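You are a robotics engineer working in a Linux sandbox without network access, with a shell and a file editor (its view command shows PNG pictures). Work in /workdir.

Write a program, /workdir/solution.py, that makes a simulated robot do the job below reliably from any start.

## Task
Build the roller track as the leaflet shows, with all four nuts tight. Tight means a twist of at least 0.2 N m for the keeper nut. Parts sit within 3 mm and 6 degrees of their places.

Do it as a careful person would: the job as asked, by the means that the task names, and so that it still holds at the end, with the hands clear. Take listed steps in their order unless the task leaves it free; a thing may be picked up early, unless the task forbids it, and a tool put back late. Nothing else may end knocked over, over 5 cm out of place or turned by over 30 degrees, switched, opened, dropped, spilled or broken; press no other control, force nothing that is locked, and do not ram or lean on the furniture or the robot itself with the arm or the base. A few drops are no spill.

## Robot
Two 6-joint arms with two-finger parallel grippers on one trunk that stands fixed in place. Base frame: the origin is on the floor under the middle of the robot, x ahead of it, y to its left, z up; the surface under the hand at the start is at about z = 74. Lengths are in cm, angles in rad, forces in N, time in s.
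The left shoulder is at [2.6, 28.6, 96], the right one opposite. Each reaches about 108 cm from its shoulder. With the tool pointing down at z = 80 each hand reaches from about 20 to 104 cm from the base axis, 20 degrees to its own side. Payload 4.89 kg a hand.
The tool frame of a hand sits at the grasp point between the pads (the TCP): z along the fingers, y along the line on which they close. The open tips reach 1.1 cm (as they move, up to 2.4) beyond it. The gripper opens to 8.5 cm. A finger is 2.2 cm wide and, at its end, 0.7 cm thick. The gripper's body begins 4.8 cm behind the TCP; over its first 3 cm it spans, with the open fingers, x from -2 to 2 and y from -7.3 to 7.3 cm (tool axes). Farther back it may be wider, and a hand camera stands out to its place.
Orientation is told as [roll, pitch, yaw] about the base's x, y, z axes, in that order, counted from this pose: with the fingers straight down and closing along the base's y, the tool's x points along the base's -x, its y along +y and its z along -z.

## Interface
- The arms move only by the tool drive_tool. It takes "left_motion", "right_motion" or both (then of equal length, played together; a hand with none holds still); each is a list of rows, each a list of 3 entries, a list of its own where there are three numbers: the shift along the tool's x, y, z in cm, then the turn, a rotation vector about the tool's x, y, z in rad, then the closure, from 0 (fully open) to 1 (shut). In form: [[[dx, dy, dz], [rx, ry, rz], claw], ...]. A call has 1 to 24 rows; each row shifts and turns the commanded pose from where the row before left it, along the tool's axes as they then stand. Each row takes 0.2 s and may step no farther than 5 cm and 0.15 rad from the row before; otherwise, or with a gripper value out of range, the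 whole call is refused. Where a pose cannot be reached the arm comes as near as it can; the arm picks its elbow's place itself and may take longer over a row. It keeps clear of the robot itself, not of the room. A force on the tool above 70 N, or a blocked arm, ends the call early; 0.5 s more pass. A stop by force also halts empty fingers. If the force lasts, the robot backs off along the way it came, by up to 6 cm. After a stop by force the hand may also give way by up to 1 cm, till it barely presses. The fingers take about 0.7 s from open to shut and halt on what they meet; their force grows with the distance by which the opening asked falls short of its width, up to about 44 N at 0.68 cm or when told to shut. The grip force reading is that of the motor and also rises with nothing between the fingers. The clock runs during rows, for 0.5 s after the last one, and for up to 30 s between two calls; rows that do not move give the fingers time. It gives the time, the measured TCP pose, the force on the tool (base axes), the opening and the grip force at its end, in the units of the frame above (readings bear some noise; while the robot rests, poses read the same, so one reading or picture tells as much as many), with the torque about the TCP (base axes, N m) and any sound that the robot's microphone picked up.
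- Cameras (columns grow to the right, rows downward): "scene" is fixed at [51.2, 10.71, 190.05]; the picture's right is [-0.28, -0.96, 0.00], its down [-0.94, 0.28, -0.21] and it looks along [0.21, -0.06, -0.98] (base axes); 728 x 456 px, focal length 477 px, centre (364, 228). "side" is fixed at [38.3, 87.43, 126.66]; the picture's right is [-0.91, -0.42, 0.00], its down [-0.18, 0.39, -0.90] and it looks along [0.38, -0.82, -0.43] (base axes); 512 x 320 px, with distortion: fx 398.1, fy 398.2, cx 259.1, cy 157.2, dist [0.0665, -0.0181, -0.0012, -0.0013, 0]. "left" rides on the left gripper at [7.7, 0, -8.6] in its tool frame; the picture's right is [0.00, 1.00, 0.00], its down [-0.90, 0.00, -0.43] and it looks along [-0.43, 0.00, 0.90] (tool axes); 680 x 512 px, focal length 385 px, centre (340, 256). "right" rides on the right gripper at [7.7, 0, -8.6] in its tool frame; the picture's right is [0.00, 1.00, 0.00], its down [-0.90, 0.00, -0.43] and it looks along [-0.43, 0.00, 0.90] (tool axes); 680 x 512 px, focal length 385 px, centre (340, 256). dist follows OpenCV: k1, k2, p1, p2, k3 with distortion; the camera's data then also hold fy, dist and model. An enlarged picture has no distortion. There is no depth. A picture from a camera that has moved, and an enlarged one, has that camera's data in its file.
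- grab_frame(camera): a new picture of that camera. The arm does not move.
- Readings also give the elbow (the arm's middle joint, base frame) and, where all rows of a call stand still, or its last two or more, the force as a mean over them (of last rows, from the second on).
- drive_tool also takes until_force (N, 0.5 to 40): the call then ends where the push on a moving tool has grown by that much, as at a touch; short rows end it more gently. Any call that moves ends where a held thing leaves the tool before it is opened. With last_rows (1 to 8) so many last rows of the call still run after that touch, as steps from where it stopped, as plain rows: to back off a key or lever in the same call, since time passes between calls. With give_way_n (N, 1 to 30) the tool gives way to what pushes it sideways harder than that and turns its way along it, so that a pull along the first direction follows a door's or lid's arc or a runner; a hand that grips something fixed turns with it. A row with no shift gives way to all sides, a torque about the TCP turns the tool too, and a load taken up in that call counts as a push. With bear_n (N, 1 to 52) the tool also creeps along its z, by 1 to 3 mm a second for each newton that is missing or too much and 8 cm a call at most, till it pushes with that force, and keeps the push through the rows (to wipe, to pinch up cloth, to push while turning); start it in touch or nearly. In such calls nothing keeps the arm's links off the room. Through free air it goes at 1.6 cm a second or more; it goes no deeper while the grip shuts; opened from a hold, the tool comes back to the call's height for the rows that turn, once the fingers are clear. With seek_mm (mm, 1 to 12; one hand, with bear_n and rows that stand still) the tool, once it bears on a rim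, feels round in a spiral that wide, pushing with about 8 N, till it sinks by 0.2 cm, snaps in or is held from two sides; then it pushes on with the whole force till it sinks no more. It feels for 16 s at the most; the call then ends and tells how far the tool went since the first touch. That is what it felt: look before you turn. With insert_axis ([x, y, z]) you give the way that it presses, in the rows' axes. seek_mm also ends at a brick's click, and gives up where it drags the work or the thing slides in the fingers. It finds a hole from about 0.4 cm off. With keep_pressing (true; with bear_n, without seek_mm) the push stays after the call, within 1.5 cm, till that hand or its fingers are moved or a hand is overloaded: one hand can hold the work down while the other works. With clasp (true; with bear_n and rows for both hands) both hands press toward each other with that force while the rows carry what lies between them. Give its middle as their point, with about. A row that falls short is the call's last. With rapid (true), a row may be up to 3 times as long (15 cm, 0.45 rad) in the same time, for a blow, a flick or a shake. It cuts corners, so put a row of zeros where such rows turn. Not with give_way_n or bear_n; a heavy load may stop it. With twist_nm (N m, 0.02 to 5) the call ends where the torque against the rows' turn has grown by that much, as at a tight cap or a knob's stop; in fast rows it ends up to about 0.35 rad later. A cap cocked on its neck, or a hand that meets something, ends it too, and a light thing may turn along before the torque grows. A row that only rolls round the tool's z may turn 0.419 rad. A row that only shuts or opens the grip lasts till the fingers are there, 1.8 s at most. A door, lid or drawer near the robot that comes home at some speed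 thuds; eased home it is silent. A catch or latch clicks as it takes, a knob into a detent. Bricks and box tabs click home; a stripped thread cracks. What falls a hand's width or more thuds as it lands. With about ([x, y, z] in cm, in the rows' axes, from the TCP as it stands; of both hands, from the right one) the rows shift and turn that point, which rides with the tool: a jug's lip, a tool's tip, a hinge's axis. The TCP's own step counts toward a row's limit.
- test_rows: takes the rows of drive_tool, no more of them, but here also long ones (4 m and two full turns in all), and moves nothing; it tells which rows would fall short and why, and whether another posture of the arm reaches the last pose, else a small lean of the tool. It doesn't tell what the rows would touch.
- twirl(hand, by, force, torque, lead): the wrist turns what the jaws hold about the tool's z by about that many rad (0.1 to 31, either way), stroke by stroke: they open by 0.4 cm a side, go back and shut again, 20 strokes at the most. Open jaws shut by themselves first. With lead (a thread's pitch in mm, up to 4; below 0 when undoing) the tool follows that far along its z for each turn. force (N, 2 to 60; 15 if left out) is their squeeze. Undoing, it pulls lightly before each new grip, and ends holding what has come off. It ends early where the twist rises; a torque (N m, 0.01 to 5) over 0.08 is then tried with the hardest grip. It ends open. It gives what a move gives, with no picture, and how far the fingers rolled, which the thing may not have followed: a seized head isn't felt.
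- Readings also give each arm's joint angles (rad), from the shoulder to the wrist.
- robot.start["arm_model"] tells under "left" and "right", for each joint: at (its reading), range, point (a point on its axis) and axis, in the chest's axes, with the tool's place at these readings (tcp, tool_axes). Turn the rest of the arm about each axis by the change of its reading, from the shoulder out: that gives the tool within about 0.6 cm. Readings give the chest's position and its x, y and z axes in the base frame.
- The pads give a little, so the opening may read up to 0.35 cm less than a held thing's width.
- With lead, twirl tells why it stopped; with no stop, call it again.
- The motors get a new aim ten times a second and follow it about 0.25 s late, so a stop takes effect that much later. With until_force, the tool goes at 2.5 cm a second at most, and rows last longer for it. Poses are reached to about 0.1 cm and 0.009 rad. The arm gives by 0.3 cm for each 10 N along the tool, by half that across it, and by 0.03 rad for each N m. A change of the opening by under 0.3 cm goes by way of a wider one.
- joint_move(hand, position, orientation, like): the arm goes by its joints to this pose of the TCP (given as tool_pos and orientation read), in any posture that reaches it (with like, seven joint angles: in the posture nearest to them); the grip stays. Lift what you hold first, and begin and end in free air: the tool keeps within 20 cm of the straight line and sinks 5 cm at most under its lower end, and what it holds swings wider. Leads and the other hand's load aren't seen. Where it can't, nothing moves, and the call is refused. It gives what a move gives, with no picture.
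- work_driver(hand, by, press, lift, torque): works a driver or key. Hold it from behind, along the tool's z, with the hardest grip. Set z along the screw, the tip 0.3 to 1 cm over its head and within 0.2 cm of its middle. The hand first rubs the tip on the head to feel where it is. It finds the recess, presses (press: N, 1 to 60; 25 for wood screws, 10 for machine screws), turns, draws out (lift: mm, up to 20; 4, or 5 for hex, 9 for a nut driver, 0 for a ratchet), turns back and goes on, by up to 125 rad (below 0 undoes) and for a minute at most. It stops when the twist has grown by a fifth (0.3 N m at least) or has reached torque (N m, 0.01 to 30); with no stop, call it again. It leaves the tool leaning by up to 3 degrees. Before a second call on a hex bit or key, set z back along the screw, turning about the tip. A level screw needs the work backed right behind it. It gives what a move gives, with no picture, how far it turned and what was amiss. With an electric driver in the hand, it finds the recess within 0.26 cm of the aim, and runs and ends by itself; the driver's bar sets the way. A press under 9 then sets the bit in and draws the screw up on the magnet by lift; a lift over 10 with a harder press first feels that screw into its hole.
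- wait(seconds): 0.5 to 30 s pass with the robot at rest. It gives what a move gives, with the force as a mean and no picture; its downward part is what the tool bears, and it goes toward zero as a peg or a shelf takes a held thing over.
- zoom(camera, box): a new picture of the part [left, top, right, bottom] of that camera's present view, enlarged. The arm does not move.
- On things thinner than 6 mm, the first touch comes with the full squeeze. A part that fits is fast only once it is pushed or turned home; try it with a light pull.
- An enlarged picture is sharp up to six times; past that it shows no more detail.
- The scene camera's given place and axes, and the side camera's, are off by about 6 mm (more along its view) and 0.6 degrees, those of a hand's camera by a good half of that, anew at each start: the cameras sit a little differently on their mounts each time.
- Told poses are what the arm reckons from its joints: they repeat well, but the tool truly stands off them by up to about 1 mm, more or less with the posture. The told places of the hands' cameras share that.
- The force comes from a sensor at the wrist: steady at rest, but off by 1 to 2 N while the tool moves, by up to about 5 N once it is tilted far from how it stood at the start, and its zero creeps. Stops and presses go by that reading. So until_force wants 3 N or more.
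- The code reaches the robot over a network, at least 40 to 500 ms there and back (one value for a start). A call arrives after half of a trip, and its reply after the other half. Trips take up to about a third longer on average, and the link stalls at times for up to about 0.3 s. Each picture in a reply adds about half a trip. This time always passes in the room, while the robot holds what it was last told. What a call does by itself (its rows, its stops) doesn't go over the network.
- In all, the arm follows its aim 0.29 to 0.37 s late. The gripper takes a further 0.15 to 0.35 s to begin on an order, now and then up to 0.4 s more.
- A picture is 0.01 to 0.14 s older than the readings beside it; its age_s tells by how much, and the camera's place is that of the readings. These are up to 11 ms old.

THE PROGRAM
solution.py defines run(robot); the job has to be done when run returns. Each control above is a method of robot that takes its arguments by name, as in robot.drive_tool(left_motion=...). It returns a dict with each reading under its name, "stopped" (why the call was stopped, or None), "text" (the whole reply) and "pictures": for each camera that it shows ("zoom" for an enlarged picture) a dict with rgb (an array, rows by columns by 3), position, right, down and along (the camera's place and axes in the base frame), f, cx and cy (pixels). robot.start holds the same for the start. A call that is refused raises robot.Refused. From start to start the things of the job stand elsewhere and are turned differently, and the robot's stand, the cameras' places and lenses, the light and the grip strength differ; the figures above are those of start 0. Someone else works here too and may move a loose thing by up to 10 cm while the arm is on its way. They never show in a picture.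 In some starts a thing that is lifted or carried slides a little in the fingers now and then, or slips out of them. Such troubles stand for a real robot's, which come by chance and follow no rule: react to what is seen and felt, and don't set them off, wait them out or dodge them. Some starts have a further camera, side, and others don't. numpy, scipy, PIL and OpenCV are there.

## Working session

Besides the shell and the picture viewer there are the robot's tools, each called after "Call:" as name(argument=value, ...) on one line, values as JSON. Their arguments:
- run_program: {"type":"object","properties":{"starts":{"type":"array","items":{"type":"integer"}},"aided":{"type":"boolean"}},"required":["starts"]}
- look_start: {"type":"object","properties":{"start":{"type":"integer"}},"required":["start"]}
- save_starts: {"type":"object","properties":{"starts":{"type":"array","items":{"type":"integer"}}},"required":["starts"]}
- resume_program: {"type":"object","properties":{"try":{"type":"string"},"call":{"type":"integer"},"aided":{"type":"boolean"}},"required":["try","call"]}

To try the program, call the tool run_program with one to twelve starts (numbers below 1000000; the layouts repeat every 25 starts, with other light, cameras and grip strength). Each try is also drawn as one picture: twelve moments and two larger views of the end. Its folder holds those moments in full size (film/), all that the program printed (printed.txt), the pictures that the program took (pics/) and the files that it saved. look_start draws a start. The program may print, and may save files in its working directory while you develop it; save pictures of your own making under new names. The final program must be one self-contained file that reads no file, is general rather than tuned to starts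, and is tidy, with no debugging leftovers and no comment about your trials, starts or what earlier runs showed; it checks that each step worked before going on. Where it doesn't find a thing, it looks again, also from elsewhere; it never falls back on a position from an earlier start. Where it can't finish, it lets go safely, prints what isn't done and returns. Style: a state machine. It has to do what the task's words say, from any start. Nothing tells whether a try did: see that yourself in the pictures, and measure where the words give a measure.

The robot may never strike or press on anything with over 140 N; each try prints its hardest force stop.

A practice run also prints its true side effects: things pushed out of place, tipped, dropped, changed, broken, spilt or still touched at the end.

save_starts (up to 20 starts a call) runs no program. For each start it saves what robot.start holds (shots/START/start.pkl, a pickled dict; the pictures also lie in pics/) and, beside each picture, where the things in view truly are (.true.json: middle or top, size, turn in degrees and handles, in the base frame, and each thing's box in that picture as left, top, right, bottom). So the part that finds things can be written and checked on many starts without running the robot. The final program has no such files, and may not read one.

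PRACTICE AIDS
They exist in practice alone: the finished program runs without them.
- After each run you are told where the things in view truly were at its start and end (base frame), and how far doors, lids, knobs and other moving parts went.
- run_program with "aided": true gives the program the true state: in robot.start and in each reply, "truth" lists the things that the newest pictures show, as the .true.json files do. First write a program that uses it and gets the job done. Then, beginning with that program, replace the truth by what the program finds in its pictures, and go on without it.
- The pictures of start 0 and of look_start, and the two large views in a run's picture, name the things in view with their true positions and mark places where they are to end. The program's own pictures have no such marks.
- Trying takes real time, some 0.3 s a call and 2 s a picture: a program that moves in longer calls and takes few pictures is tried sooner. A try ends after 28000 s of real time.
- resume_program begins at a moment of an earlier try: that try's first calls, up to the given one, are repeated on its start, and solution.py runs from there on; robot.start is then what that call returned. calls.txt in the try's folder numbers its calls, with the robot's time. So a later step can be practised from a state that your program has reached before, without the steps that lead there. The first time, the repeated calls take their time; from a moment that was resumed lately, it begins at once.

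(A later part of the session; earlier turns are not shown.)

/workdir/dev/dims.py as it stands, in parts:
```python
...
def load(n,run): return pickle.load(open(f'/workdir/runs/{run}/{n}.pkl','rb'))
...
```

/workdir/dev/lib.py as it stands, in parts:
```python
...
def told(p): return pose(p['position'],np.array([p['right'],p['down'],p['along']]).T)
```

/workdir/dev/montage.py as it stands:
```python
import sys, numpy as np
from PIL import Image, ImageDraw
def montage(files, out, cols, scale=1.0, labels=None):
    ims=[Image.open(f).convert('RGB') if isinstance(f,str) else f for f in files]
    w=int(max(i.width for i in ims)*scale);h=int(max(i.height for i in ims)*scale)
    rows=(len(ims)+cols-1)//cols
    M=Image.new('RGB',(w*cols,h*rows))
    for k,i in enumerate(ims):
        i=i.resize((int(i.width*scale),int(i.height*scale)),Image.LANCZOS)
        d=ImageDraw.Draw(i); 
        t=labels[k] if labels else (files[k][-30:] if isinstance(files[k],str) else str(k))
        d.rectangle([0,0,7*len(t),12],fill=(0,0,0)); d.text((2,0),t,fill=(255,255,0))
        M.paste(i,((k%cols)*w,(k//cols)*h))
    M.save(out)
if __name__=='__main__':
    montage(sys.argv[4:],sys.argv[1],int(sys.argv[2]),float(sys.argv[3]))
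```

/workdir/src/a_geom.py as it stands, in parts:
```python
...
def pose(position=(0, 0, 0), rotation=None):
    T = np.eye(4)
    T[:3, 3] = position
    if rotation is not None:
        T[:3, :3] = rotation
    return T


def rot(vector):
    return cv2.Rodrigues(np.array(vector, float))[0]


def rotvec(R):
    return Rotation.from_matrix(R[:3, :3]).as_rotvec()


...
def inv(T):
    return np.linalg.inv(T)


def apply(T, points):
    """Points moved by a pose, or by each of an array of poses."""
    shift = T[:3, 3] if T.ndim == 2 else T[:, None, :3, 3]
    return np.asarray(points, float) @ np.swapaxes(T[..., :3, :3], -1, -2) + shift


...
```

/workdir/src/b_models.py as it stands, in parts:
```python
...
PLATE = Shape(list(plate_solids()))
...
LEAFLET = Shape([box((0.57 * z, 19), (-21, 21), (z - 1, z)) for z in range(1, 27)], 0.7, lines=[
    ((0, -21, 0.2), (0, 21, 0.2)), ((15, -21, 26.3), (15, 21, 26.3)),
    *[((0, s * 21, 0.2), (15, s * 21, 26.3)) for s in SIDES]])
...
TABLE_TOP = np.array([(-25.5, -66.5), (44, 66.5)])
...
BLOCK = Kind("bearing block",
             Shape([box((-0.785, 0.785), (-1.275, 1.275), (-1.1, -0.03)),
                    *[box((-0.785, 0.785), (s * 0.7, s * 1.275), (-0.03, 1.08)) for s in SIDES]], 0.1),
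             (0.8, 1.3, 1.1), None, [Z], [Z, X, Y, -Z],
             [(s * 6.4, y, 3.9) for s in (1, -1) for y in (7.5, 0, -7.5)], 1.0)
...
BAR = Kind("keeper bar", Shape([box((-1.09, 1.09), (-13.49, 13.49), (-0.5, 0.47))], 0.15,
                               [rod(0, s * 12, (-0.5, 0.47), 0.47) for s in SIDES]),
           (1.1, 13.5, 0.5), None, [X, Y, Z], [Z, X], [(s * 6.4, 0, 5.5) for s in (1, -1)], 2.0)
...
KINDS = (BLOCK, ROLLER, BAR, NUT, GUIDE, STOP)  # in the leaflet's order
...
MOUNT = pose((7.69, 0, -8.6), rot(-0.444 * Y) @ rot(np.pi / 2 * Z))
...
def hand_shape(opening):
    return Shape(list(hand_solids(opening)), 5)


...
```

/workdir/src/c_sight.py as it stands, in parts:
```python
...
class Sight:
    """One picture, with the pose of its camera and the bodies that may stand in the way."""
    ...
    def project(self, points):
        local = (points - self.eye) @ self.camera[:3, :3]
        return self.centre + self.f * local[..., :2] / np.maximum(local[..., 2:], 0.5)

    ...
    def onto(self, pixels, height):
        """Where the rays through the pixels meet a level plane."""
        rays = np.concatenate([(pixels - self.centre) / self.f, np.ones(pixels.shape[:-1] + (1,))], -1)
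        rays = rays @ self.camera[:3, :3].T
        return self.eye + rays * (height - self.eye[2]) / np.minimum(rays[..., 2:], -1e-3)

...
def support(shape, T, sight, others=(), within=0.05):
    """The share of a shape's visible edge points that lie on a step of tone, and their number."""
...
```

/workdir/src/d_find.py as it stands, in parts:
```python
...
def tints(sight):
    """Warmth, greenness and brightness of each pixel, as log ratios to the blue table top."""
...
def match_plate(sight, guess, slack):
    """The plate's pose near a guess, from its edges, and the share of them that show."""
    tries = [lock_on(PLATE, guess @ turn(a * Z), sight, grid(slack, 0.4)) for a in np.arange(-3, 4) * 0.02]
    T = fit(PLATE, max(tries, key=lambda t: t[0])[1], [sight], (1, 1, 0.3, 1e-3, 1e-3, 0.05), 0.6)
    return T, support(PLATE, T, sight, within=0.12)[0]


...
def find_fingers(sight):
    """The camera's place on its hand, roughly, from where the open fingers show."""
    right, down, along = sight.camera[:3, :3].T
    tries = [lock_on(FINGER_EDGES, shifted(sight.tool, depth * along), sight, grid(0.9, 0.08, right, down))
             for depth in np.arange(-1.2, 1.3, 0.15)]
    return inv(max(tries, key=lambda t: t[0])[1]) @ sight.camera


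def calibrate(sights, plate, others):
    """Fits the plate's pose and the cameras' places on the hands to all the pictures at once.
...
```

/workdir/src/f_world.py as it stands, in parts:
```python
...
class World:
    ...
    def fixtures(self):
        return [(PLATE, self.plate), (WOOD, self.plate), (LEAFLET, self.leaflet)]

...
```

```bash
cd /workdir; cat src/e_arm.py src/f_world.py dev/e4.py dev/lib.py
```

```text
# ----------------------------------------------------------------------------------------------
# The arms.
# ----------------------------------------------------------------------------------------------

UPPER_ARM, FOREARM, WRIST_ASIDE, WRIST_AHEAD, WRIST_TO_TCP = 42.5, 39.2, 13.4, 10.0, 24.2
LONGEST_SPAN, SHORTEST_SPAN, MOST_ROLL = 81.45, 28.0, 2.95


def heading(T):
    """The tool's yaw, and the rotation vector that tilts it from upright."""
    tilt = swing(-Z, T[:3, 2])
    level = tilt.T @ T[:3, :3] @ DOWN
    return math.atan2(level[1, 0], level[0, 0]), rotvec(tilt)


def line(A, B, step=4.0, extra_turns=0):
    """Poses from A (left out) to B, each within a row's limits of the one before."""
    (yaw_a, tilt_a), (yaw_b, tilt_b) = heading(A), heading(B)
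    spin = (yaw_b - yaw_a + np.pi) % (2 * np.pi) - np.pi + 2 * np.pi * extra_turns
    shift = B[:3, 3] - A[:3, 3]
    count = max(1, math.ceil(max(norm(shift) / step, math.hypot(1.1 * spin, norm(tilt_b - tilt_a)) / 0.135)))
    return [pose(A[:3, 3] + s * shift, rot(tilt_a + s * (tilt_b - tilt_a)) @ rot((yaw_a + s * spin) * Z) @ DOWN)
            for s in np.arange(1, count + 1) / count]


class Arm:
    """One arm: its reach, its commanded pose, and the true place of the camera on its hand."""

    def __init__(self, robot, readings, side):
        self.robot, self.readings, self.side = robot, readings, side
        self.outward = 1 if side == "left" else -1
        self.base = np.add(readings["chest position"], readings["arm_model"][side]["point"][0])
        self.mount = MOUNT
        self.aim = self.tool
        self.trust = 1
        self.claw = 0.0

    def reading(self, name):
        return np.array(self.readings[f"{self.side}_{name}"], float)

    @property
    def tool(self):
        return pose(self.reading("tool_pos"), Rotation.from_euler("xyz", self.reading("orientation")).as_matrix() @ DOWN)

    @property
    def opening(self):
        return float(self.reading("opening"))

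    def posture(self, T):
        """For an array of tool poses: the reach to spare, the wrist's roll, and points along the arm."""
        along = T[:, :3, 2]
        wrist = T[:, :3, 3] - WRIST_TO_TCP * along - self.base
        pan = np.arctan2(wrist[:, 1], wrist[:, 0])
        pan += self.outward * np.arcsin(WRIST_ASIDE / np.maximum(norm(wrist[:, :2]), WRIST_ASIDE))
        ahead = np.stack([np.cos(pan), np.sin(pan), 0 * pan], 1)
        aside = np.cross(Z, ahead)
        link = unit(np.cross(along, aside))
        inner = wrist - WRIST_AHEAD * link
        outer = inner + self.outward * WRIST_ASIDE * aside
        span = norm(outer)
        rise = np.arctan2(outer[:, 2], (outer * ahead).sum(1)) + np.arccos(
            np.clip((UPPER_ARM ** 2 + span ** 2 - FOREARM ** 2) / (2 * UPPER_ARM * span), -1, 1))
        elbow = UPPER_ARM * (np.cos(rise)[:, None] * ahead + np.sin(rise)[:, None] * Z)
        roll = np.arctan2((np.cross(T[:, :3, 0], link) * along).sum(1), -(link * T[:, :3, 0]).sum(1))
        joints = np.stack([wrist, inner, *[outer + s * (elbow - outer) for s in np.linspace(0, 1, 6)]], 1)
        return np.minimum(LONGEST_SPAN - span, span - SHORTEST_SPAN), roll, joints + self.base

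    def reaches(self, T):
        spare, roll, _ = self.posture(T)
        return (spare >= 0) & (abs(roll) < MOST_ROLL)

    def within_reach(self, T):
        """An array of poses, with those that are too far drawn in towards the arm's base."""
        inward = unit((self.base - T[:, :3, 3]) * (1, 1, 0))
        for _ in range(3):
            far = norm(self.base - T[:, :3, 3]) > 65
            T = shifted(T, inward * (far * np.maximum(-self.posture(T)[0], 0))[:, None])
        return T

    def take_in(self, reply, disturbed):
        """Notes a reply. Rows add up in the robot, so the aim is kept here and eased towards the readings."""
        self.readings.update(reply)
        miss = inv(self.aim) @ self.tool
        if disturbed or reply["stopped"] or norm(miss[:3, 3]) > 0.2 or angle_between(self.aim, self.tool) > 0.02:
            self.aim, self.trust = self.tool, 0
        else:
            self.trust = min(self.trust + 1, 5)
            self.aim = self.aim @ twist(np.r_[miss[:3, 3], rotvec(miss)] / self.trust)

    def drive(self, poses, **options):
        """Drives through the poses; tells whether it got to the end."""
        for first in range(0, len(poses), 24):
            rows = []
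            for T in poses[first:first + 24]:
                step, self.aim = inv(self.aim) @ T, T
                rows.append([step[:3, 3].tolist(), rotvec(step).tolist(), self.claw])
            self.take_in(self.robot.drive_tool(**{self.side + "_motion": rows}, **options), "bear_n" in options)
            if self.readings["stopped"]:
                return False
        return True

    def go(self, T, step=2.0, **options):
        return self.drive(line(self.aim, T, step), **options)

    def aim_fingers(self, opening):
        self.claw = float(np.clip(1 - opening / FULL_OPENING, 0, 1))

    def set_fingers(self, opening):
        self.aim_fingers(opening)
        self.drive([self.aim])

    def look(self, about=None, power=1):
        """A picture from the hand's camera, enlarged about a point if one is given."""
        blockers = [(hand_shape(round(self.opening, 1)), self.tool)]
        if about is None:
            picture = self.robot.grab_frame(camera=self.side)["pictures"][self.side]
        else:
            whole = Sight(self.robot.start["pictures"][self.side], self.tool @ self.mount)
            half = whole.size / power / 2
            middle = np.clip(whole.project(about), half, whole.size - half)
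            corners = [int(v) for v in (*(middle - half), *(middle + half))]
            picture = self.robot.zoom(camera=self.side, box=corners)["pictures"]["zoom"]
        return Sight(picture, self.tool @ self.mount, blockers, self)


# ----------------------------------------------------------------------------------------------
# What is where, and how to move a hand among it.
# ----------------------------------------------------------------------------------------------

class Part:
    def __init__(self, kind, T):
        self.kind, self.pose = kind, T
        self.seat = None

    @property
    def place(self):
        return self.pose[:3, 3]

    @property
    def body(self):
        return self.kind.shape, self.pose


class Relief:
    """The heights of things on the table, as maps in which they are grown sideways by several margins."""

    CELL = 0.1
    CORNER = np.array([-32, -72])
    SIZE = np.array([780, 1440])
    MARGINS = (0.15, 0.4, 0.9)
    BALL = 6.3 * unit(np.array([v for v in itertools.product((-1, 0, 1), (-1, 0, 1), (-1, 0)) if any(v)], float))

    def __init__(self, plate, bodies):
        self.back = inv(plate)
        hulls = [apply(self.back @ T, hull) for shape, T in bodies for hull in shape.hulls]
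        self.maps = np.zeros((len(self.MARGINS), *self.SIZE), np.float32)
        for hull in sorted(hulls, key=lambda h: h[:, 2].max()):
            outline = cv2.convexHull(np.round((hull[:, :2] - self.CORNER) / self.CELL)[:, ::-1].astype(np.int32))
            for heights, margin in zip(self.maps, self.MARGINS):
                cv2.fillConvexPoly(heights, outline, hull[:, 2].max())
                cv2.polylines(heights, [outline], True, hull[:, 2].max(), round(2 * margin / self.CELL))

    def grade(self, points, above=0.07):
        """For each set of points, how many of the margins it keeps, all the way up from there."""
        points = points @ self.back[:3, :3].T + self.back[:3, 3]
        cells = np.clip(np.round((points[..., :2] - self.CORNER) / self.CELL), 0, self.SIZE - 1).astype(int)
        clear = (points[..., 2] > self.maps[:, cells[..., 0], cells[..., 1]] + above).all(-1).sum(0)
        flat = points[..., None, :2]
        return clear * ~((flat > ROOM[:, 0]) & (flat < ROOM[:, 1])).all(-1).any((-1, -2))

    def grade_arm(self, arm, T, points, above=0.07):
        """The same for the hand's points at an array of poses, but nought where the arm has no room."""
        joints = arm.posture(T)[2]
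        skin = (joints[:, :, None] + self.BALL).reshape(len(T), -1, 3)
        return self.grade(apply(T, points), above) * (self.grade(skin) > 0)


class World:
    def __init__(self):
        self.plate = None
        self.leaflet = None
        self.parts = []

    def fixtures(self):
        return [(PLATE, self.plate), (WOOD, self.plate), (LEAFLET, self.leaflet)]

    def bodies(self, without=()):
        return self.fixtures() + [part.body for part in self.parts if part not in without]

    def relief(self, without=()):
        return Relief(self.plate, self.bodies(without))

    def height(self, points):
        return points[..., 2] - self.plate[2, 3]

    def loose(self, kind=None):
        return [part for part in self.parts if part.seat is None and kind in (None, part.kind)]


CRUISE = 9.8  # the least height over the table of anything that travels


def route(world, arm, goal, load=None):
    """Poses that take the hand up, across and down to the goal without touching anything, or None."""
    points = hand_points(round(FULL_OPENING * (1 - arm.claw), 1))
    if load is not None:
        points = np.vstack([points, load])
    relief = world.relief()
    ends = np.array([arm.aim, goal])
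    lifts = np.maximum(CRUISE - world.height(apply(ends, points)).min(1), 0)
    start, end = arm.within_reach(shifted(ends, lifts[:, None] * Z))
    rise = [*line(arm.aim, start, 3), start] if lifts[0] > 0.3 else []
    start = start if rise else arm.aim
    fall = [end, *line(end, goal, 3)] if lifts[1] > 0.3 else []
    end = end if fall else goal
    for aside, up in ((0, 0), (0, 1.5), (4, 1), (8, 2), (14, 3), (22, 5), (8, 12), (30, 12)):
        detour = up * Z - aside * world.plate[:3, 0]
        for extra_turns in (0, 1, -1):
            across = line(start, shifted(start, detour)) if up else []
            across += line(shifted(start, detour), shifted(end, detour), 4.5, extra_turns)
            across += line(shifted(end, detour), end) if up else []
            across = arm.within_reach(np.array([start, *across]))
            spare, roll, _ = arm.posture(across)
            if abs(np.diff(roll)).max() < 1 and spare.min() > -0.1:
                between = np.array([T for A, B in zip(across, across[1:]) for T in line(A, B, 1.5)])
                if relief.grade_arm(arm, between, points, 0.5).min() >= 2:
                    return [*rise, *across[1:-1], end, *fall]
    return None


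def viewpoints(world, arms, target, distance, direction):
    """Hands and tool poses whose camera looks at the target about along a direction, the best first."""
    relief = world.relief()
    turns = np.array([turn(yaw * Z) @ turn(-tilt * Y) @ pose(rotation=DOWN)
                      for yaw in np.radians(np.arange(0, 360, 15)) for tilt in np.radians((-12, 0, 10, 20, 30, 42))])
    options = []
    for rank, arm in enumerate(arms):
        rays = (turns @ arm.mount)[:, :3, :3] @ unit(np.array([0, -0.1, 1]))
        T = shifted(turns, target - distance * rays - (turns @ arm.mount)[:, :3, 3])
        spare, roll, _ = arm.posture(T)
        good = (spare > 0) & (abs(roll) < 2.6) & (relief.grade_arm(arm, T, hand_points(FULL_OPENING), 2.5) > 2)
        cost = 4 * norm(rays - unit(direction)) + 0.3 * abs(roll - arm.posture(arm.aim[None])[1]) + 1.2 * rank
        options += [(cost[k], arm, T[k]) for k in np.flatnonzero(good)]
    return [option[1:] for option in sorted(options, key=lambda option: option[0])]


import pickle, time
def run(robot):
    readings = dict(robot.start)
    arms = {side: Arm(robot, readings, side) for side in ("left", "right")}
    w = World()
    p = robot.start["pictures"]["scene"]
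    scene = Sight(p, pose(p["position"], np.array([p["right"], p["down"], p["along"]]).T))
    w.plate = match_plate(scene, guess_plate(scene)[1], 2.5)[0]
    w.leaflet = find_leaflet([scene], w.plate)
    print('plate', w.plate[:3,3], rotvec(w.plate), 'leaflet', (inv(w.plate)@w.leaflet)[:3,3], rotvec(inv(w.plate)@w.leaflet))
    drop = (TABLE_HEIGHT - w.plate[2,3]) * Z
    w.plate, w.leaflet = shifted(w.plate, drop), shifted(w.leaflet, drop)
    log = []; active=[None]
    def travel(arm, T):
        r = route(w, arm, T)
        if r is None: print('NO ROUTE'); return False
        ok = arm.drive(r)
        print(arm.side, np.round(T[:3,3],1), len(r), ok, np.round((inv(T)@arm.tool)[:3,3],2), np.round(rotvec(inv(T)@arm.tool),3), 'roll', arm.posture(T[None])[1].round(2), arm.reading('joint angles')[6], readings['clock'], readings['stopped'])
        return ok
    def park(arm):
        travel(arm, pose(arm.base + (42, -arm.outward*4, 12), DOWN))
    def view(order, target, dist, d):
        for arm, T in viewpoints(w, order, apply(w.plate, target), dist, w.plate[:3,:3]@np.array(d))[:4]:
            for a in arms.values():
                if a is not arm and active[0] is not arm: park(a)
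            active[0]=arm
            if travel(arm, T):
                r = robot.grab_frame(camera=arm.side)
                log.append((arm.side, arm.tool, arm.opening, r['pictures'][arm.side], r.get('truth'), target))
                return
        print('no view', target)
    L, R = arms['left'], arms['right']
    for y in (-47, -24): 
        for x in ((-12, 11) if y==-47 else (11,-12)): view([R, L], (x, y, 0), 31, (0, 0, -1))
    for a in (0.3, 1.9, -1.3): view([R], (0, -4, 2), 26, (0.4*math.cos(a), 0.4*math.sin(a), -1))
    view([R, L], (-15, 0, 0), 31, (0,0,-1))
    view([R, L], (15, 0, 0), 31, (0.2,0,-1))
    for a in (-0.3, -1.9, 1.3): view([L], (0, 4, 2), 26, (0.4*math.cos(a), 0.4*math.sin(a), -1))
    for y in (24, 47): 
        for x in ((-12, 11) if y==24 else (11,-12)): view([L, R], (x, y, 0), 31, (0, 0, -1))
    truth = {}
    for r in [robot.start.get('truth')] + [l[4] for l in log]:
        for t in (r or []): truth[t['name'], tuple(t['centre'])] = t
    print(len(truth), 'things')
    pickle.dump((robot.start, w.plate, w.leaflet, log, list(truth.values())), open('survey.pkl', 'wb'))
import sys,pickle,glob,time,json,os
for f in sorted(glob.glob('/workdir/src/*.py')): exec(compile(open(f).read(),f,'exec'))
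from PIL import Image
from montage import montage
np.set_printoptions(precision=3,suppress=True,linewidth=200)
def draw(s,items,gain=1.2,scale=1,others=()):
    im=np.clip(s.rgb*float(gain),0,255).astype(np.uint8)
    if scale!=1: im=cv2.resize(im,None,fx=scale,fy=scale,interpolation=cv2.INTER_CUBIC)
    for sh,T,col in items:
        P,uv,n=s.outline(sh,T,others,limit=5000)
        uv=np.round((uv+0.5)*scale-0.5).astype(int); im[uv[:,1],uv[:,0]]=col
    return Image.fromarray(im)
def shot(s): return pickle.load(open(f'/workdir/shots/{s}/start.pkl','rb'))
def told(p): return pose(p['position'],np.array([p['right'],p['down'],p['along']]).T)
```

View /workdir/start0/pics/000_scene.png

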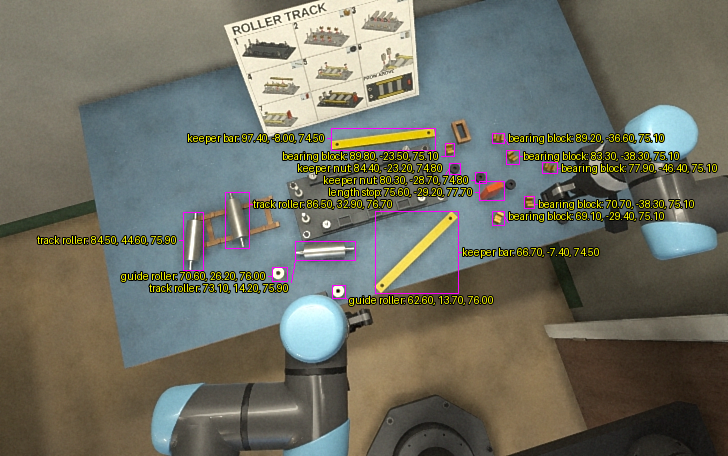

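```bash
cd /workdir; cat dev/montage.py; cat > dev/s1.py <<'EOF'
exec(open('/workdir/dev/lib.py').read())
st,plate,leaf,log,truth=pickle.load(open('/workdir/runs/006_start12/survey.pkl','rb'))
print(truth[:3]); print(sorted((t['name'],) for t in truth))
ims=[Image.fromarray(l[3]['rgb']) for l in log]
W,H=ims[0].size
m=Image.new('RGB',(4*W*3//4,4*H*3//4))
for k,i in enumerate(ims): m.paste(i.resize((W*3//4,H*3//4)),((k%4)*W*3//4,(k//4)*H*3//4))
m.save('/workdir/dev/m1.png')
EOF
python dev/s1.py
```

```text
import sys, numpy as np
from PIL import Image, ImageDraw
def montage(files, out, cols, scale=1.0, labels=None):
    ims=[Image.open(f).convert('RGB') if isinstance(f,str) else f for f in files]
    w=int(max(i.width for i in ims)*scale);h=int(max(i.height for i in ims)*scale)
    rows=(len(ims)+cols-1)//cols
    M=Image.new('RGB',(w*cols,h*rows))
    for k,i in enumerate(ims):
        i=i.resize((int(i.width*scale),int(i.height*scale)),Image.LANCZOS)
        d=ImageDraw.Draw(i); 
        t=labels[k] if labels else (files[k][-30:] if isinstance(files[k],str) else str(k))
        d.rectangle([0,0,7*len(t),12],fill=(0,0,0)); d.text((2,0),t,fill=(255,255,0))
        M.paste(i,((k%cols)*w,(k//cols)*h))
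    M.save(out)
if __name__=='__main__':
    montage(sys.argv[4:],sys.argv[1],int(sys.argv[2]),float(sys.argv[3]))
[{'name': 'bearing block', 'centre': [98.6, 2.0, 75.1], 'size': [2.6, 1.6, 2.2], 'yaw': -117.0, 'tilt': 0, 'foot_top_z': [74.0, 76.2]}, {'name': 'bearing block', 'centre': [80.8, -42.1, 75.1], 'size': [2.6, 1.6, 2.2], 'yaw': 32.0, 'tilt': 0, 'foot_top_z': [74.0, 76.2]}, {'name': 'bearing block', 'centre': [88.4, -23.0, 75.1], 'size': [2.6, 1.6, 2.2], 'yaw': -104.0, 'tilt': 0, 'foot_top_z': [74.0, 76.2]}]
[('bearing block',), ('bearing block',), ('bearing block',), ('bearing block',), ('bearing block',), ('bearing block',), ('guide roller',), ('guide roller',), ('keeper bar',), ('keeper bar',), ('keeper nut',), ('keeper nut',), ('length stop',), ('track roller',), ('track roller',), ('track roller',)]
```

View /workdir/dev/m1.png

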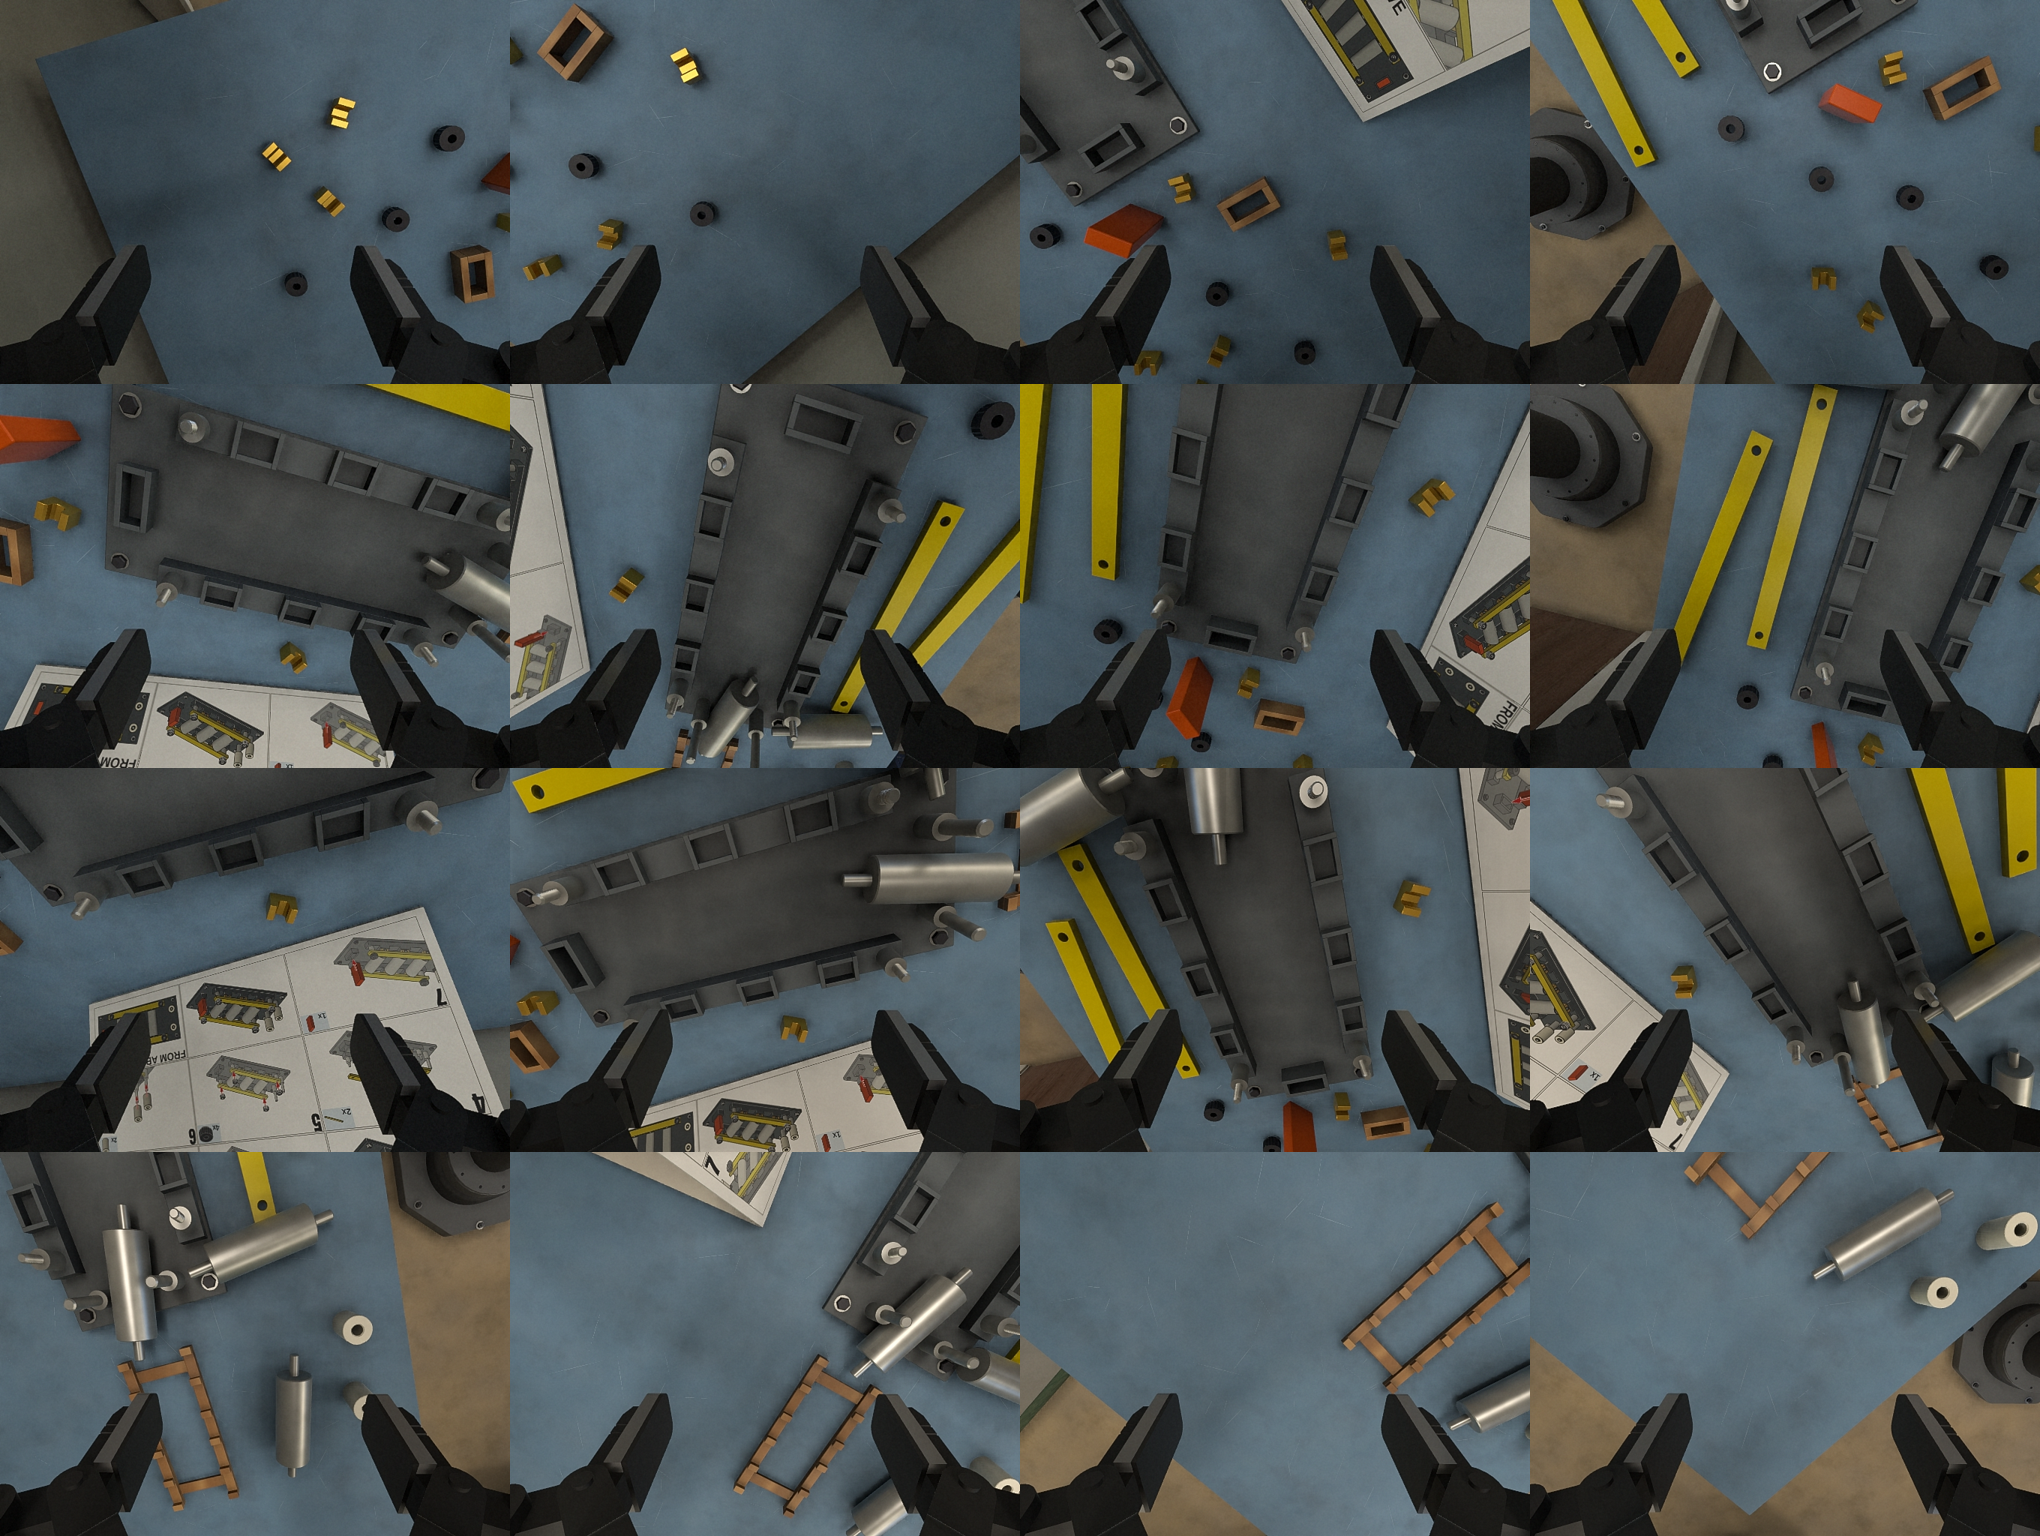

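```bash
cd /workdir; cat >> dev/lib.py <<'EOF'
class FakeArm:
    def __init__(s,side): s.side=side; s.mount=MOUNT; s.tool=None
def load_survey(n):
    st,plate,leaf,log,truth=pickle.load(open(f'/workdir/runs/006_start{n}/survey.pkl','rb'))
    arms={s:FakeArm(s) for s in ('left','right')}
    sights=[]
    for side,tool,op,pic,tr,target in log:
        a=arms[side]; a.tool=tool
        sights.append(Sight(pic,tool@a.mount,[(hand_shape(round(op,1)),tool)],a))
        sights[-1].told=told(pic)
    return st,plate,leaf,arms,sights,truth
SURV=[1,2,3,4,5,6,7,9,10,11,12,13]
EOF
cat > dev/s2.py <<'EOF'
exec(open('/workdir/dev/lib.py').read())
out={}
for n in SURV:
    st,plate,leaf,arms,sights,truth=load_survey(n)
    t0=time.time()
    for side,a in arms.items():
        ss=[s for s in sights if s.arm is a]
        if not ss: continue
        ms=[]
        for s in ss[:4]:
            b,s.blockers=s.blockers,[]
            ms.append(find_fingers(s)); s.blockers=b
        print(n,side,'told',(inv(ss[0].tool)@ss[0].told)[:3,3],'found',*[m[:3,3].round(2) for m in ms])
        a.mount=pose(np.median([m[:3,3] for m in ms],0),MOUNT[:3,:3])
        for s in ss: s.camera=s.tool@a.mount
    t1=time.time()
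    ps=sights[4:12]
    ms=[match_plate(s,plate,3.0) for s in ps]
    print('  match',*[(m[1].__round__(2)) for m in ms], np.array([(inv(plate)@m[0])[:3,3] for m in ms]).std(0))
    P=max(ms,key=lambda m:m[1])[0]
    t2=time.time()
    P=calibrate(sights,P,[(LEAFLET,leaf)])
    t3=time.time()
    print('  plate',P[:3,3],rotvec(P),'sup',*[round(support(PLATE,P,s)[0],2) for s in ps],'t',round(t1-t0,1),round(t2-t1,1),round(t3-t2,1))
    print('  mounts',*[np.r_[a.mount[:3,3],rotvec(inv(MOUNT)@a.mount)] for a in arms.values()])
    out[n]=(P,{k:a.mount for k,a in arms.items()},[s.camera for s in sights])
pickle.dump(out,open('/workdir/dev/calib.pkl','wb'))
EOF
python dev/s2.py
```

```text
1 left told [ 7.555  0.019 -8.645] found [ 7.71 -0.   -8.09] [ 7.71  0.   -8.09] [ 7.71  0.   -8.09] [ 7.71 -0.   -8.09]
1 right told [ 7.668  0.041 -8.636] found [ 7.28 -0.08 -8.3 ] [ 7.28 -0.08 -8.3 ] [ 7.28 -0.08 -8.3 ] [ 7.28 -0.08 -8.3 ]
  match 0.92 0.85 0.9 0.85 0.92 0.92 0.87 0.91 [0.046 0.071 0.051]
  plate [84.997 -4.994 73.976] [-0.001 -0.     0.001] sup 0.9 0.82 0.89 0.83 0.89 0.88 0.85 0.88 t 1.8 1.6 1.3
  mounts [ 7.729 -0.01  -8.119 -0.     0.002  0.   ] [ 7.346 -0.022 -8.254 -0.005 -0.003  0.004]
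2 left told [ 7.576 -0.075 -8.507] found [ 7.49 -0.16 -8.36] [ 7.49 -0.16 -8.36] [ 7.42 -0.16 -8.23] [ 7.42 -0.16 -8.23]
2 right told [ 7.636  0.026 -8.578] found [ 7.89  0.4  -8.84] [ 7.89  0.4  -8.84] [ 7.83  0.4  -8.7 ] [ 7.83  0.4  -8.7 ]
  match 0.87 0.91 0.88 0.9 0.92 0.87 0.92 0.88 [0.09  0.063 0.097]
  plate [85.021 -0.033 73.948] [-0.001 -0.    -0.   ] sup 0.78 0.87 0.83 0.89 0.89 0.8 0.87 0.81 t 1.5 1.7 1.3
  mounts [ 7.401 -0.113 -8.377  0.005  0.     0.005] [ 7.853  0.421 -8.788  0.001 -0.002  0.004]
3 left told [ 7.702 -0.036 -8.517] found [ 7.55  0.24 -8.5 ] [ 7.55  0.24 -8.5 ] [ 7.49  0.24 -8.36] [ 7.55  0.24 -8.5 ]
3 right told [ 7.676 -0.056 -8.539] found [ 7.99  0.32 -8.12] [ 8.    0.32 -7.95] [ 8.    0.32 -7.95] [ 8.    0.32 -7.95]
  match 0.9 0.88 0.9 0.88 0.94 0.92 0.86 0.91 [0.101 0.112 0.077]
  plate [84.975  0.059 73.958] [ 0.001 -0.    -0.   ] sup 0.87 0.86 0.87 0.86 0.87 0.87 0.82 0.87 t 1.1 1.2 1.0
  mounts [ 7.536  0.1   -8.419 -0.005  0.009 -0.004] [ 7.998  0.286 -8.022 -0.001 -0.002 -0.002]
4 left told [ 7.607 -0.082 -8.465] found [ 7.56  0.4  -8.33] [ 7.56  0.4  -8.33] [ 7.57  0.4  -8.16]
4 right told [ 7.596 -0.015 -8.599] found [ 7.96 -0.08 -8.97] [ 7.96 -0.08 -8.97] [ 7.96 -0.08 -8.97] [ 7.96 -0.08 -8.97]
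  match 0.88 0.89 0.87 0.9 0.85 0.88 0.87 0.89 [0.039 0.029 0.07 ]
  plate [ 67.139 -52.989  74.008] [-0.001  0.    -0.785] sup 0.83 0.87 0.82 0.88 0.83 0.78 0.82 0.8 t 0.9 1.3 1.3
  mounts [ 7.529  0.342 -8.242  0.002  0.002 -0.004] [ 7.988 -0.093 -8.957 -0.003  0.001 -0.003]
5 left told [ 7.821  0.025 -8.511] found [ 7.61  0.24 -8.8 ] [ 7.61  0.24 -8.8 ] [ 7.61  0.24 -8.8 ] [ 7.61  0.24 -8.8 ]
5 right told [ 7.68  -0.023 -8.528] found [ 7.41  0.   -8.57] [ 7.48  0.   -8.53] [ 7.41  0.   -8.57] [ 7.48 -0.   -8.53]
  match 0.9 0.83 0.9 0.84 0.92 0.87 0.87 0.91 [0.107 0.077 0.029]
  plate [85.026  0.053 74.053] [ 0. -0.  0.] sup 0.87 0.79 0.88 0.81 0.88 0.88 0.81 0.85 t 1.5 1.4 0.9
  mounts [ 7.576  0.336 -8.783  0.002 -0.011 -0.004] [ 7.456 -0.014 -8.524 -0.002  0.002  0.002]
6 left told [ 7.65  -0.083 -8.544] found [ 7.28  0.   -8.3 ] [ 7.28  0.   -8.3 ] [ 7.28 -0.   -8.3 ] [ 7.28  0.   -8.3 ]
6 right told [ 7.666 -0.006 -8.576] found [ 7.44  0.   -7.89] [ 7.44  0.   -7.89] [ 7.44  0.   -7.89] [ 7.44  0.   -7.89]
  match 0.92 0.71 0.88 0.88 0.91 0.92 0.87 0.88 [0.097 0.131 0.095]
  plate [84.974 -5.043 73.975] [-0.    -0.002 -0.001] sup 0.88 0.86 0.85 0.87 0.89 0.88 0.84 0.81 t 1.1 1.3 1.0
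  mounts [ 7.309 -0.026 -8.275 -0.005 -0.002 -0.005] [ 7.365  0.014 -7.924  0.009  0.001  0.003]
7 left told [ 7.62   0.176 -8.581] found [ 7.61  0.32 -8.8 ] [ 7.61  0.24 -8.8 ] [ 7.61  0.24 -8.8 ] [ 7.61  0.24 -8.8 ]
7 right told [ 7.672  0.06  -8.502] found [ 7.49  0.   -8.36] [ 7.42  0.   -8.23] [ 7.42  0.   -8.23] [ 7.42  0.   -8.23]
  match 0.93 0.88 0.91 0.88 0.94 0.92 0.87 0.93 [0.1   0.135 0.071]
  plate [84.998 -0.047 73.968] [ 0.001 -0.     0.001] sup 0.88 0.86 0.89 0.86 0.88 0.88 0.85 0.9 t 1.1 1.3 1.0
  mounts [ 7.594  0.205 -8.776  0.     0.005 -0.   ] [ 7.467 -0.001 -8.275 -0.003 -0.004 -0.002]
9 left told [ 7.62  -0.124 -8.613] found [ 7.34 -0.16 -8.43] [ 7.34 -0.16 -8.43] [ 7.34 -0.16 -8.43] [ 7.34 -0.16 -8.43]
9 right told [ 7.67   0.012 -8.615] found [ 7.77  0.   -8.4 ] [ 7.77  0.   -8.4 ] [ 7.77  0.   -8.4 ] [ 7.77  0.08 -8.4 ]
  match 0.89 0.91 0.9 0.88 0.92 0.91 0.91 0.94 [0.069 0.094 0.022]
  plate [85.016 -0.03  73.946] [-0.001 -0.    -0.   ] sup 0.84 0.88 0.88 0.87 0.89 0.86 0.88 0.89 t 1.1 1.2 1.0
  mounts [ 7.36  -0.104 -8.506 -0.001 -0.001  0.003] [ 7.775  0.094 -8.449  0.003 -0.001  0.007]
10 left told [ 7.595  0.086 -8.667] found [ 8.03 -0.08 -8.94] [ 8.03 -0.08 -8.94] [ 8.03 -0.08 -8.94] [ 8.03 -0.08 -8.94]
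10 right told [ 7.708  0.054 -8.561] found [ 7.47  0.4  -8.7 ] [ 7.47  0.4  -8.7 ] [ 7.54  0.4  -8.84] [ 7.54  0.4  -8.84]
  match 0.89 0.88 0.88 0.86 0.92 0.91 0.91 0.93 [0.041 0.07  0.061]
  plate [84.991 -5.05  73.922] [-0.001  0.    -0.   ] sup 0.86 0.84 0.85 0.84 0.9 0.88 0.88 0.89 t 1.2 1.3 1.1
  mounts [ 8.036 -0.041 -8.9   -0.001 -0.003  0.003] [ 7.526  0.441 -8.735 -0.003 -0.003  0.001]
11 left told [ 7.858 -0.012 -8.59 ] found [ 7.69 -0.16 -8.6 ] [ 7.69 -0.16 -8.6 ] [ 7.69 -0.16 -8.6 ] [ 7.69 -0.16 -8.6 ]
11 right told [ 7.7   -0.085 -8.503] found [ 7.75  0.16 -8.91] [ 7.75  0.08 -8.91] [ 7.75  0.08 -8.91] [ 7.68  0.16 -8.77]
  match 0.86 0.89 0.87 0.86 0.91 0.86 0.91 0.91 [0.05  0.056 0.068]
  plate [85.027  0.047 73.961] [-0.     0.     0.001] sup 0.83 0.86 0.86 0.84 0.88 0.82 0.89 0.86 t 1.1 1.3 1.0
  mounts [ 7.692 -0.143 -8.665 -0.001 -0.003  0.001] [ 7.717  0.089 -8.866 -0.002  0.002 -0.   ]
12 left told [ 7.835  0.048 -8.534] found [ 7.76 -0.32 -8.57] [ 7.69 -0.32 -8.6 ] [ 7.76 -0.32 -8.57] [ 7.69 -0.32 -8.6 ]
12 right told [ 7.728 -0.006 -8.651] found [ 7.83  0.24 -8.53] [ 7.83  0.24 -8.53] [ 7.83  0.24 -8.53] [ 7.83  0.24 -8.53]
  match 0.93 0.84 0.88 0.84 0.92 0.91 0.82 0.88 [0.07  0.065 0.063]
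  plate [85.003 -0.001 73.965] [ 0.     0.001 -0.   ] sup 0.89 0.8 0.84 0.84 0.88 0.86 0.79 0.86 t 1.1 1.3 1.1
  mounts [ 7.718 -0.253 -8.587 -0.    -0.004 -0.003] [ 7.858  0.222 -8.466 -0.004 -0.003 -0.003]
13 left told [ 7.725  0.133 -8.627] found [ 8.04  0.16 -8.6 ] [ 8.04  0.16 -8.6 ] [ 8.04  0.16 -8.6 ]
13 right told [ 7.637  0.025 -8.628] found [ 7.5  -0.   -8.02] [ 7.5   0.08 -8.02] [ 7.51  0.08 -7.85] [ 7.51 -0.   -7.85]
  match 0.9 0.9 0.87 0.92 0.85 0.86 0.86 0.88 [0.041 0.096 0.058]
  plate [ 63.619 -56.594  73.95 ] [-0.001 -0.    -0.785] sup 0.86 0.89 0.81 0.91 0.81 0.81 0.78 0.82 t 1.0 1.2 1.0
  mounts [ 7.976  0.126 -8.63   0.005  0.006 -0.   ] [ 7.488  0.031 -7.962  0.002  0.002  0.002]
```

```bash
cd /workdir; cat >> dev/lib.py <<'EOF'
KIND={k.name:k for k in KINDS}
def load_cal(n):
    st,plate,leaf,arms,sights,truth=load_survey(n)
    P,m,cams=pickle.load(open('/workdir/dev/calib.pkl','rb'))[n]
    for s,c in zip(sights,cams): s.camera=c
    for k in arms: arms[k].mount=m[k]
    w=World(); w.plate=P; w.leaflet=leaf
    return st,w,sights,truth
def true_pose(t):
    k=KIND[t['name']]; yaw=math.radians(t['yaw'])
    if k in (BLOCK,BAR): yaw+=np.pi/2
    return k,pose(t['centre'],rot(yaw*Z))
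def silhouette(s,shape,T):
    m=np.zeros(s.rgb.shape[:2],np.uint8)
    for h in shape.hulls:
        P=apply(T,h)
        if ((P-s.eye)@s.camera[:3,2]).min()<1: continue
        cv2.fillConvexPoly(m,cv2.convexHull(np.round(s.project(P)).astype(np.int32)),1)
    return m
EOF
cat > dev/s3.py <<'EOF'
exec(open('/workdir/dev/lib.py').read())
from collections import defaultdict
S=defaultdict(list)
for n in SURV:
    st,w,sights,truth=load_cal(n)
    print(n,[(t['name'][:3]+t['name'][-3:],t['size'],t['tilt'],t['centre'][2]) for t in truth if t['tilt'] or abs(t['foot_top_z'][0]-74)>0.05])
    for s in sights:
        tt=tints(s)
        hand=cv2.dilate(silhouette(s,*s.blockers[0]),np.ones((15,15)))
        allm=hand.copy()
        for t in truth:
            k,T=true_pose(t)
            m=silhouette(s,k.shape,T); allm|=cv2.dilate(m,np.ones((9,9)))
            m=cv2.erode(m,np.ones((5,5)))&(1-hand)
            if m.sum()>50: S[k.name].append(tt[:,m>0][:,::5])
        for name,(sh,T) in zip(('plate','wood','leaf'),w.fixtures()):
            m0=silhouette(s,sh,T)
            m=cv2.erode(m0,np.ones((5,5)))&(1-allm); allm|=cv2.dilate(m0,np.ones((9,9)))
            if m.sum()>50: S[name].append(tt[:,m>0][:,::25])
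        v,u=np.mgrid[0:512:8,0:680:8]
        P=apply(inv(w.plate),s.onto(np.stack([u,v],-1).reshape(-1,2).astype(float),74))
        ok=((P[:,:2]>TABLE_TOP[0]+1)&(P[:,:2]<TABLE_TOP[1]-1)).all(1)&(allm[v.ravel(),u.ravel()]==0)
        S['table'].append(tt[:,v.ravel()[ok],u.ravel()[ok]])
for k,v in S.items():
    a=np.hstack(v)
    print(f'{k:14s}',*[np.percentile(a[i],[1,5,25,50,75,95,99]).round(2) for i in range(3)])
    med=np.array([np.median(x,1) for x in v if x.shape[1]>5])
    print(f'{"   medians":14s}',*[np.percentile(med[:,i],[0,5,50,95,100]).round(2) for i in range(3)])
print(sorted(set((t['name'],tuple(t['size'])) for n in SURV for t in load_survey(n)[5])))
EOF
python dev/s3.py
```

```text
1 [('traler', [3.8, 14.4, 3.8], 10, 76.7), ('traler', [3.8, 14.4, 3.8], 146, 75.9)]
2 [('traler', [3.8, 14.4, 3.8], 2, 76.7), ('traler', [3.8, 14.4, 3.8], 90, 76.1)]
3 [('traler', [3.8, 14.4, 3.8], 56, 75.9), ('traler', [3.8, 14.4, 3.8], 12, 76.3)]
4 []
5 [('traler', [3.8, 14.4, 3.8], 4, 76.6), ('traler', [3.8, 14.4, 3.8], 2, 76.7)]
6 [('traler', [3.8, 14.4, 3.8], 79, 75.9)]
7 [('traler', [3.8, 14.4, 3.8], 101, 75.9), ('traler', [3.8, 14.4, 3.8], 4, 76.2)]
9 [('traler', [3.8, 14.4, 3.8], 169, 75.9), ('traler', [3.8, 14.4, 3.8], 61, 75.9)]
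10 [('traler', [3.8, 14.4, 3.8], 54, 75.9), ('traler', [3.8, 14.4, 3.8], 11, 75.9)]
11 [('traler', [3.8, 14.4, 3.8], 1, 76.9)]
12 [('traler', [3.8, 14.4, 3.8], 6, 76.4), ('traler', [3.8, 14.4, 3.8], 0, 76.9)]
13 []
bearing block  [0.5  0.75 1.13 1.36 1.55 1.97 2.25] [0.05 0.13 0.25 0.3  0.34 0.43 0.51] [-1.13 -0.93 -0.66 -0.48 -0.19  0.32  0.64]
   medians     [0.3  1.05 1.35 1.53 2.18] [-0.01  0.22  0.3   0.33  0.36] [-0.98 -0.77 -0.52  0.28  0.71]
length stop    [-0.01  0.01  0.58  1.61  2.09  2.46  2.84] [-0.25 -0.23 -0.15 -0.03  0.01  0.15  0.28] [-1.18 -1.02 -0.77 -0.55 -0.26  0.06  0.3 ]
   medians     [-0.    0.06  1.31  2.22  2.26] [-0.22 -0.2  -0.03  0.04  0.08] [-1.31 -1.04 -0.6  -0.18  0.06]
keeper nut     [-0.05  0.02  0.22  0.3   0.32  0.35  0.48] [-0.11 -0.08 -0.06 -0.05 -0.04 -0.01  0.01] [-2.2  -1.7  -1.09 -0.76 -0.54 -0.21 -0.12]
   medians     [-0.04  0.11  0.3   0.36  1.01] [-0.21 -0.07 -0.05 -0.04 -0.02] [-1.54 -1.35 -0.77 -0.26 -0.13]
wood           [0.26 0.47 0.82 0.9  0.97 1.06 1.16] [-0.06 -0.03 -0.01  0.    0.02  0.04  0.06] [-1.38 -1.02 -0.48 -0.16 -0.03  0.13  0.32]
   medians     [0.39 0.74 0.9  0.99 1.01] [-0.07 -0.01  0.01  0.03  0.03] [-0.75 -0.63 -0.21  0.02  0.25]
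table          [-0.04 -0.03 -0.01  0.    0.01  0.05  0.38] [-0.04 -0.01 -0.   -0.    0.    0.01  0.02] [-0.56 -0.28 -0.09  0.    0.07  0.18  0.36]
   medians     [-0.   -0.    0.    0.    0.17] [-0.05 -0.   -0.    0.    0.  ] [-0.04 -0.02  0.    0.02  0.29]
plate          [0.14 0.21 0.28 0.29 0.31 0.35 0.43] [-0.06 -0.03 -0.02 -0.02 -0.01 -0.    0.01] [-1.39 -1.   -0.52 -0.34 -0.23 -0.06  0.23]
   medians     [0.16 0.27 0.29 0.31 0.45] [-0.06 -0.02 -0.02 -0.02 -0.01] [-1.02 -0.44 -0.33 -0.1   0.01]
leaf           [-0.01  0.28  0.35  0.37  0.39  0.92  1.5 ] [-0.17 -0.03 -0.02 -0.02 -0.01  0.13  0.43] [-0.68 -0.53  0.02  0.46  0.56  0.7   0.77]
   medians     [0.   0.34 0.37 0.42 0.54] [-0.06 -0.02 -0.02 -0.01  0.  ] [-0.44 -0.05  0.47  0.63  0.7 ]
keeper bar     [0.63 1.25 1.81 2.44 3.14 3.46 3.6 ] [0.14 0.35 0.6  0.9  1.25 1.42 1.49] [-1.27 -0.99 -0.57 -0.42 -0.14  0.16  0.3 ]
   medians     [0.27 1.43 2.39 3.36 3.61] [-0.01  0.42  0.88  1.37  1.49] [-1.03 -0.69 -0.39  0.17  0.34]
track roller   [-0.03 -0.01  0.02  0.23  0.38  0.45  1.47] [-0.04 -0.03 -0.01 -0.01  0.    0.01  0.43] [-1.28 -0.81 -0.33 -0.14  0.03  0.44  0.7 ]
   medians     [-0.04 -0.01  0.06  0.39  0.88] [-0.06 -0.02 -0.    0.    0.01] [-0.97 -0.46 -0.14  0.12  0.21]
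guide roller   [0.26 0.29 0.34 0.4  0.45 0.51 0.6 ] [-0.06 -0.01 -0.    0.    0.01  0.03  0.04] [-1.24 -0.64 -0.17  0.12  0.53  0.67  0.75]
   medians     [0.27 0.32 0.39 0.5  0.55] [-0.06 -0.05  0.    0.01  0.04] [-1.13 -0.41  0.03  0.57  0.63]
[('bearing block', (2.6, 1.6, 2.2)), ('guide roller', (2.8, 2.8, 4.0)), ('keeper bar', (27.0, 2.2, 1.0)), ('keeper nut', (2.6, 2.6, 1.5)), ('length stop', (1.6, 4.0, 7.5)), ('track roller', (3.8, 14.4, 3.8))]
```

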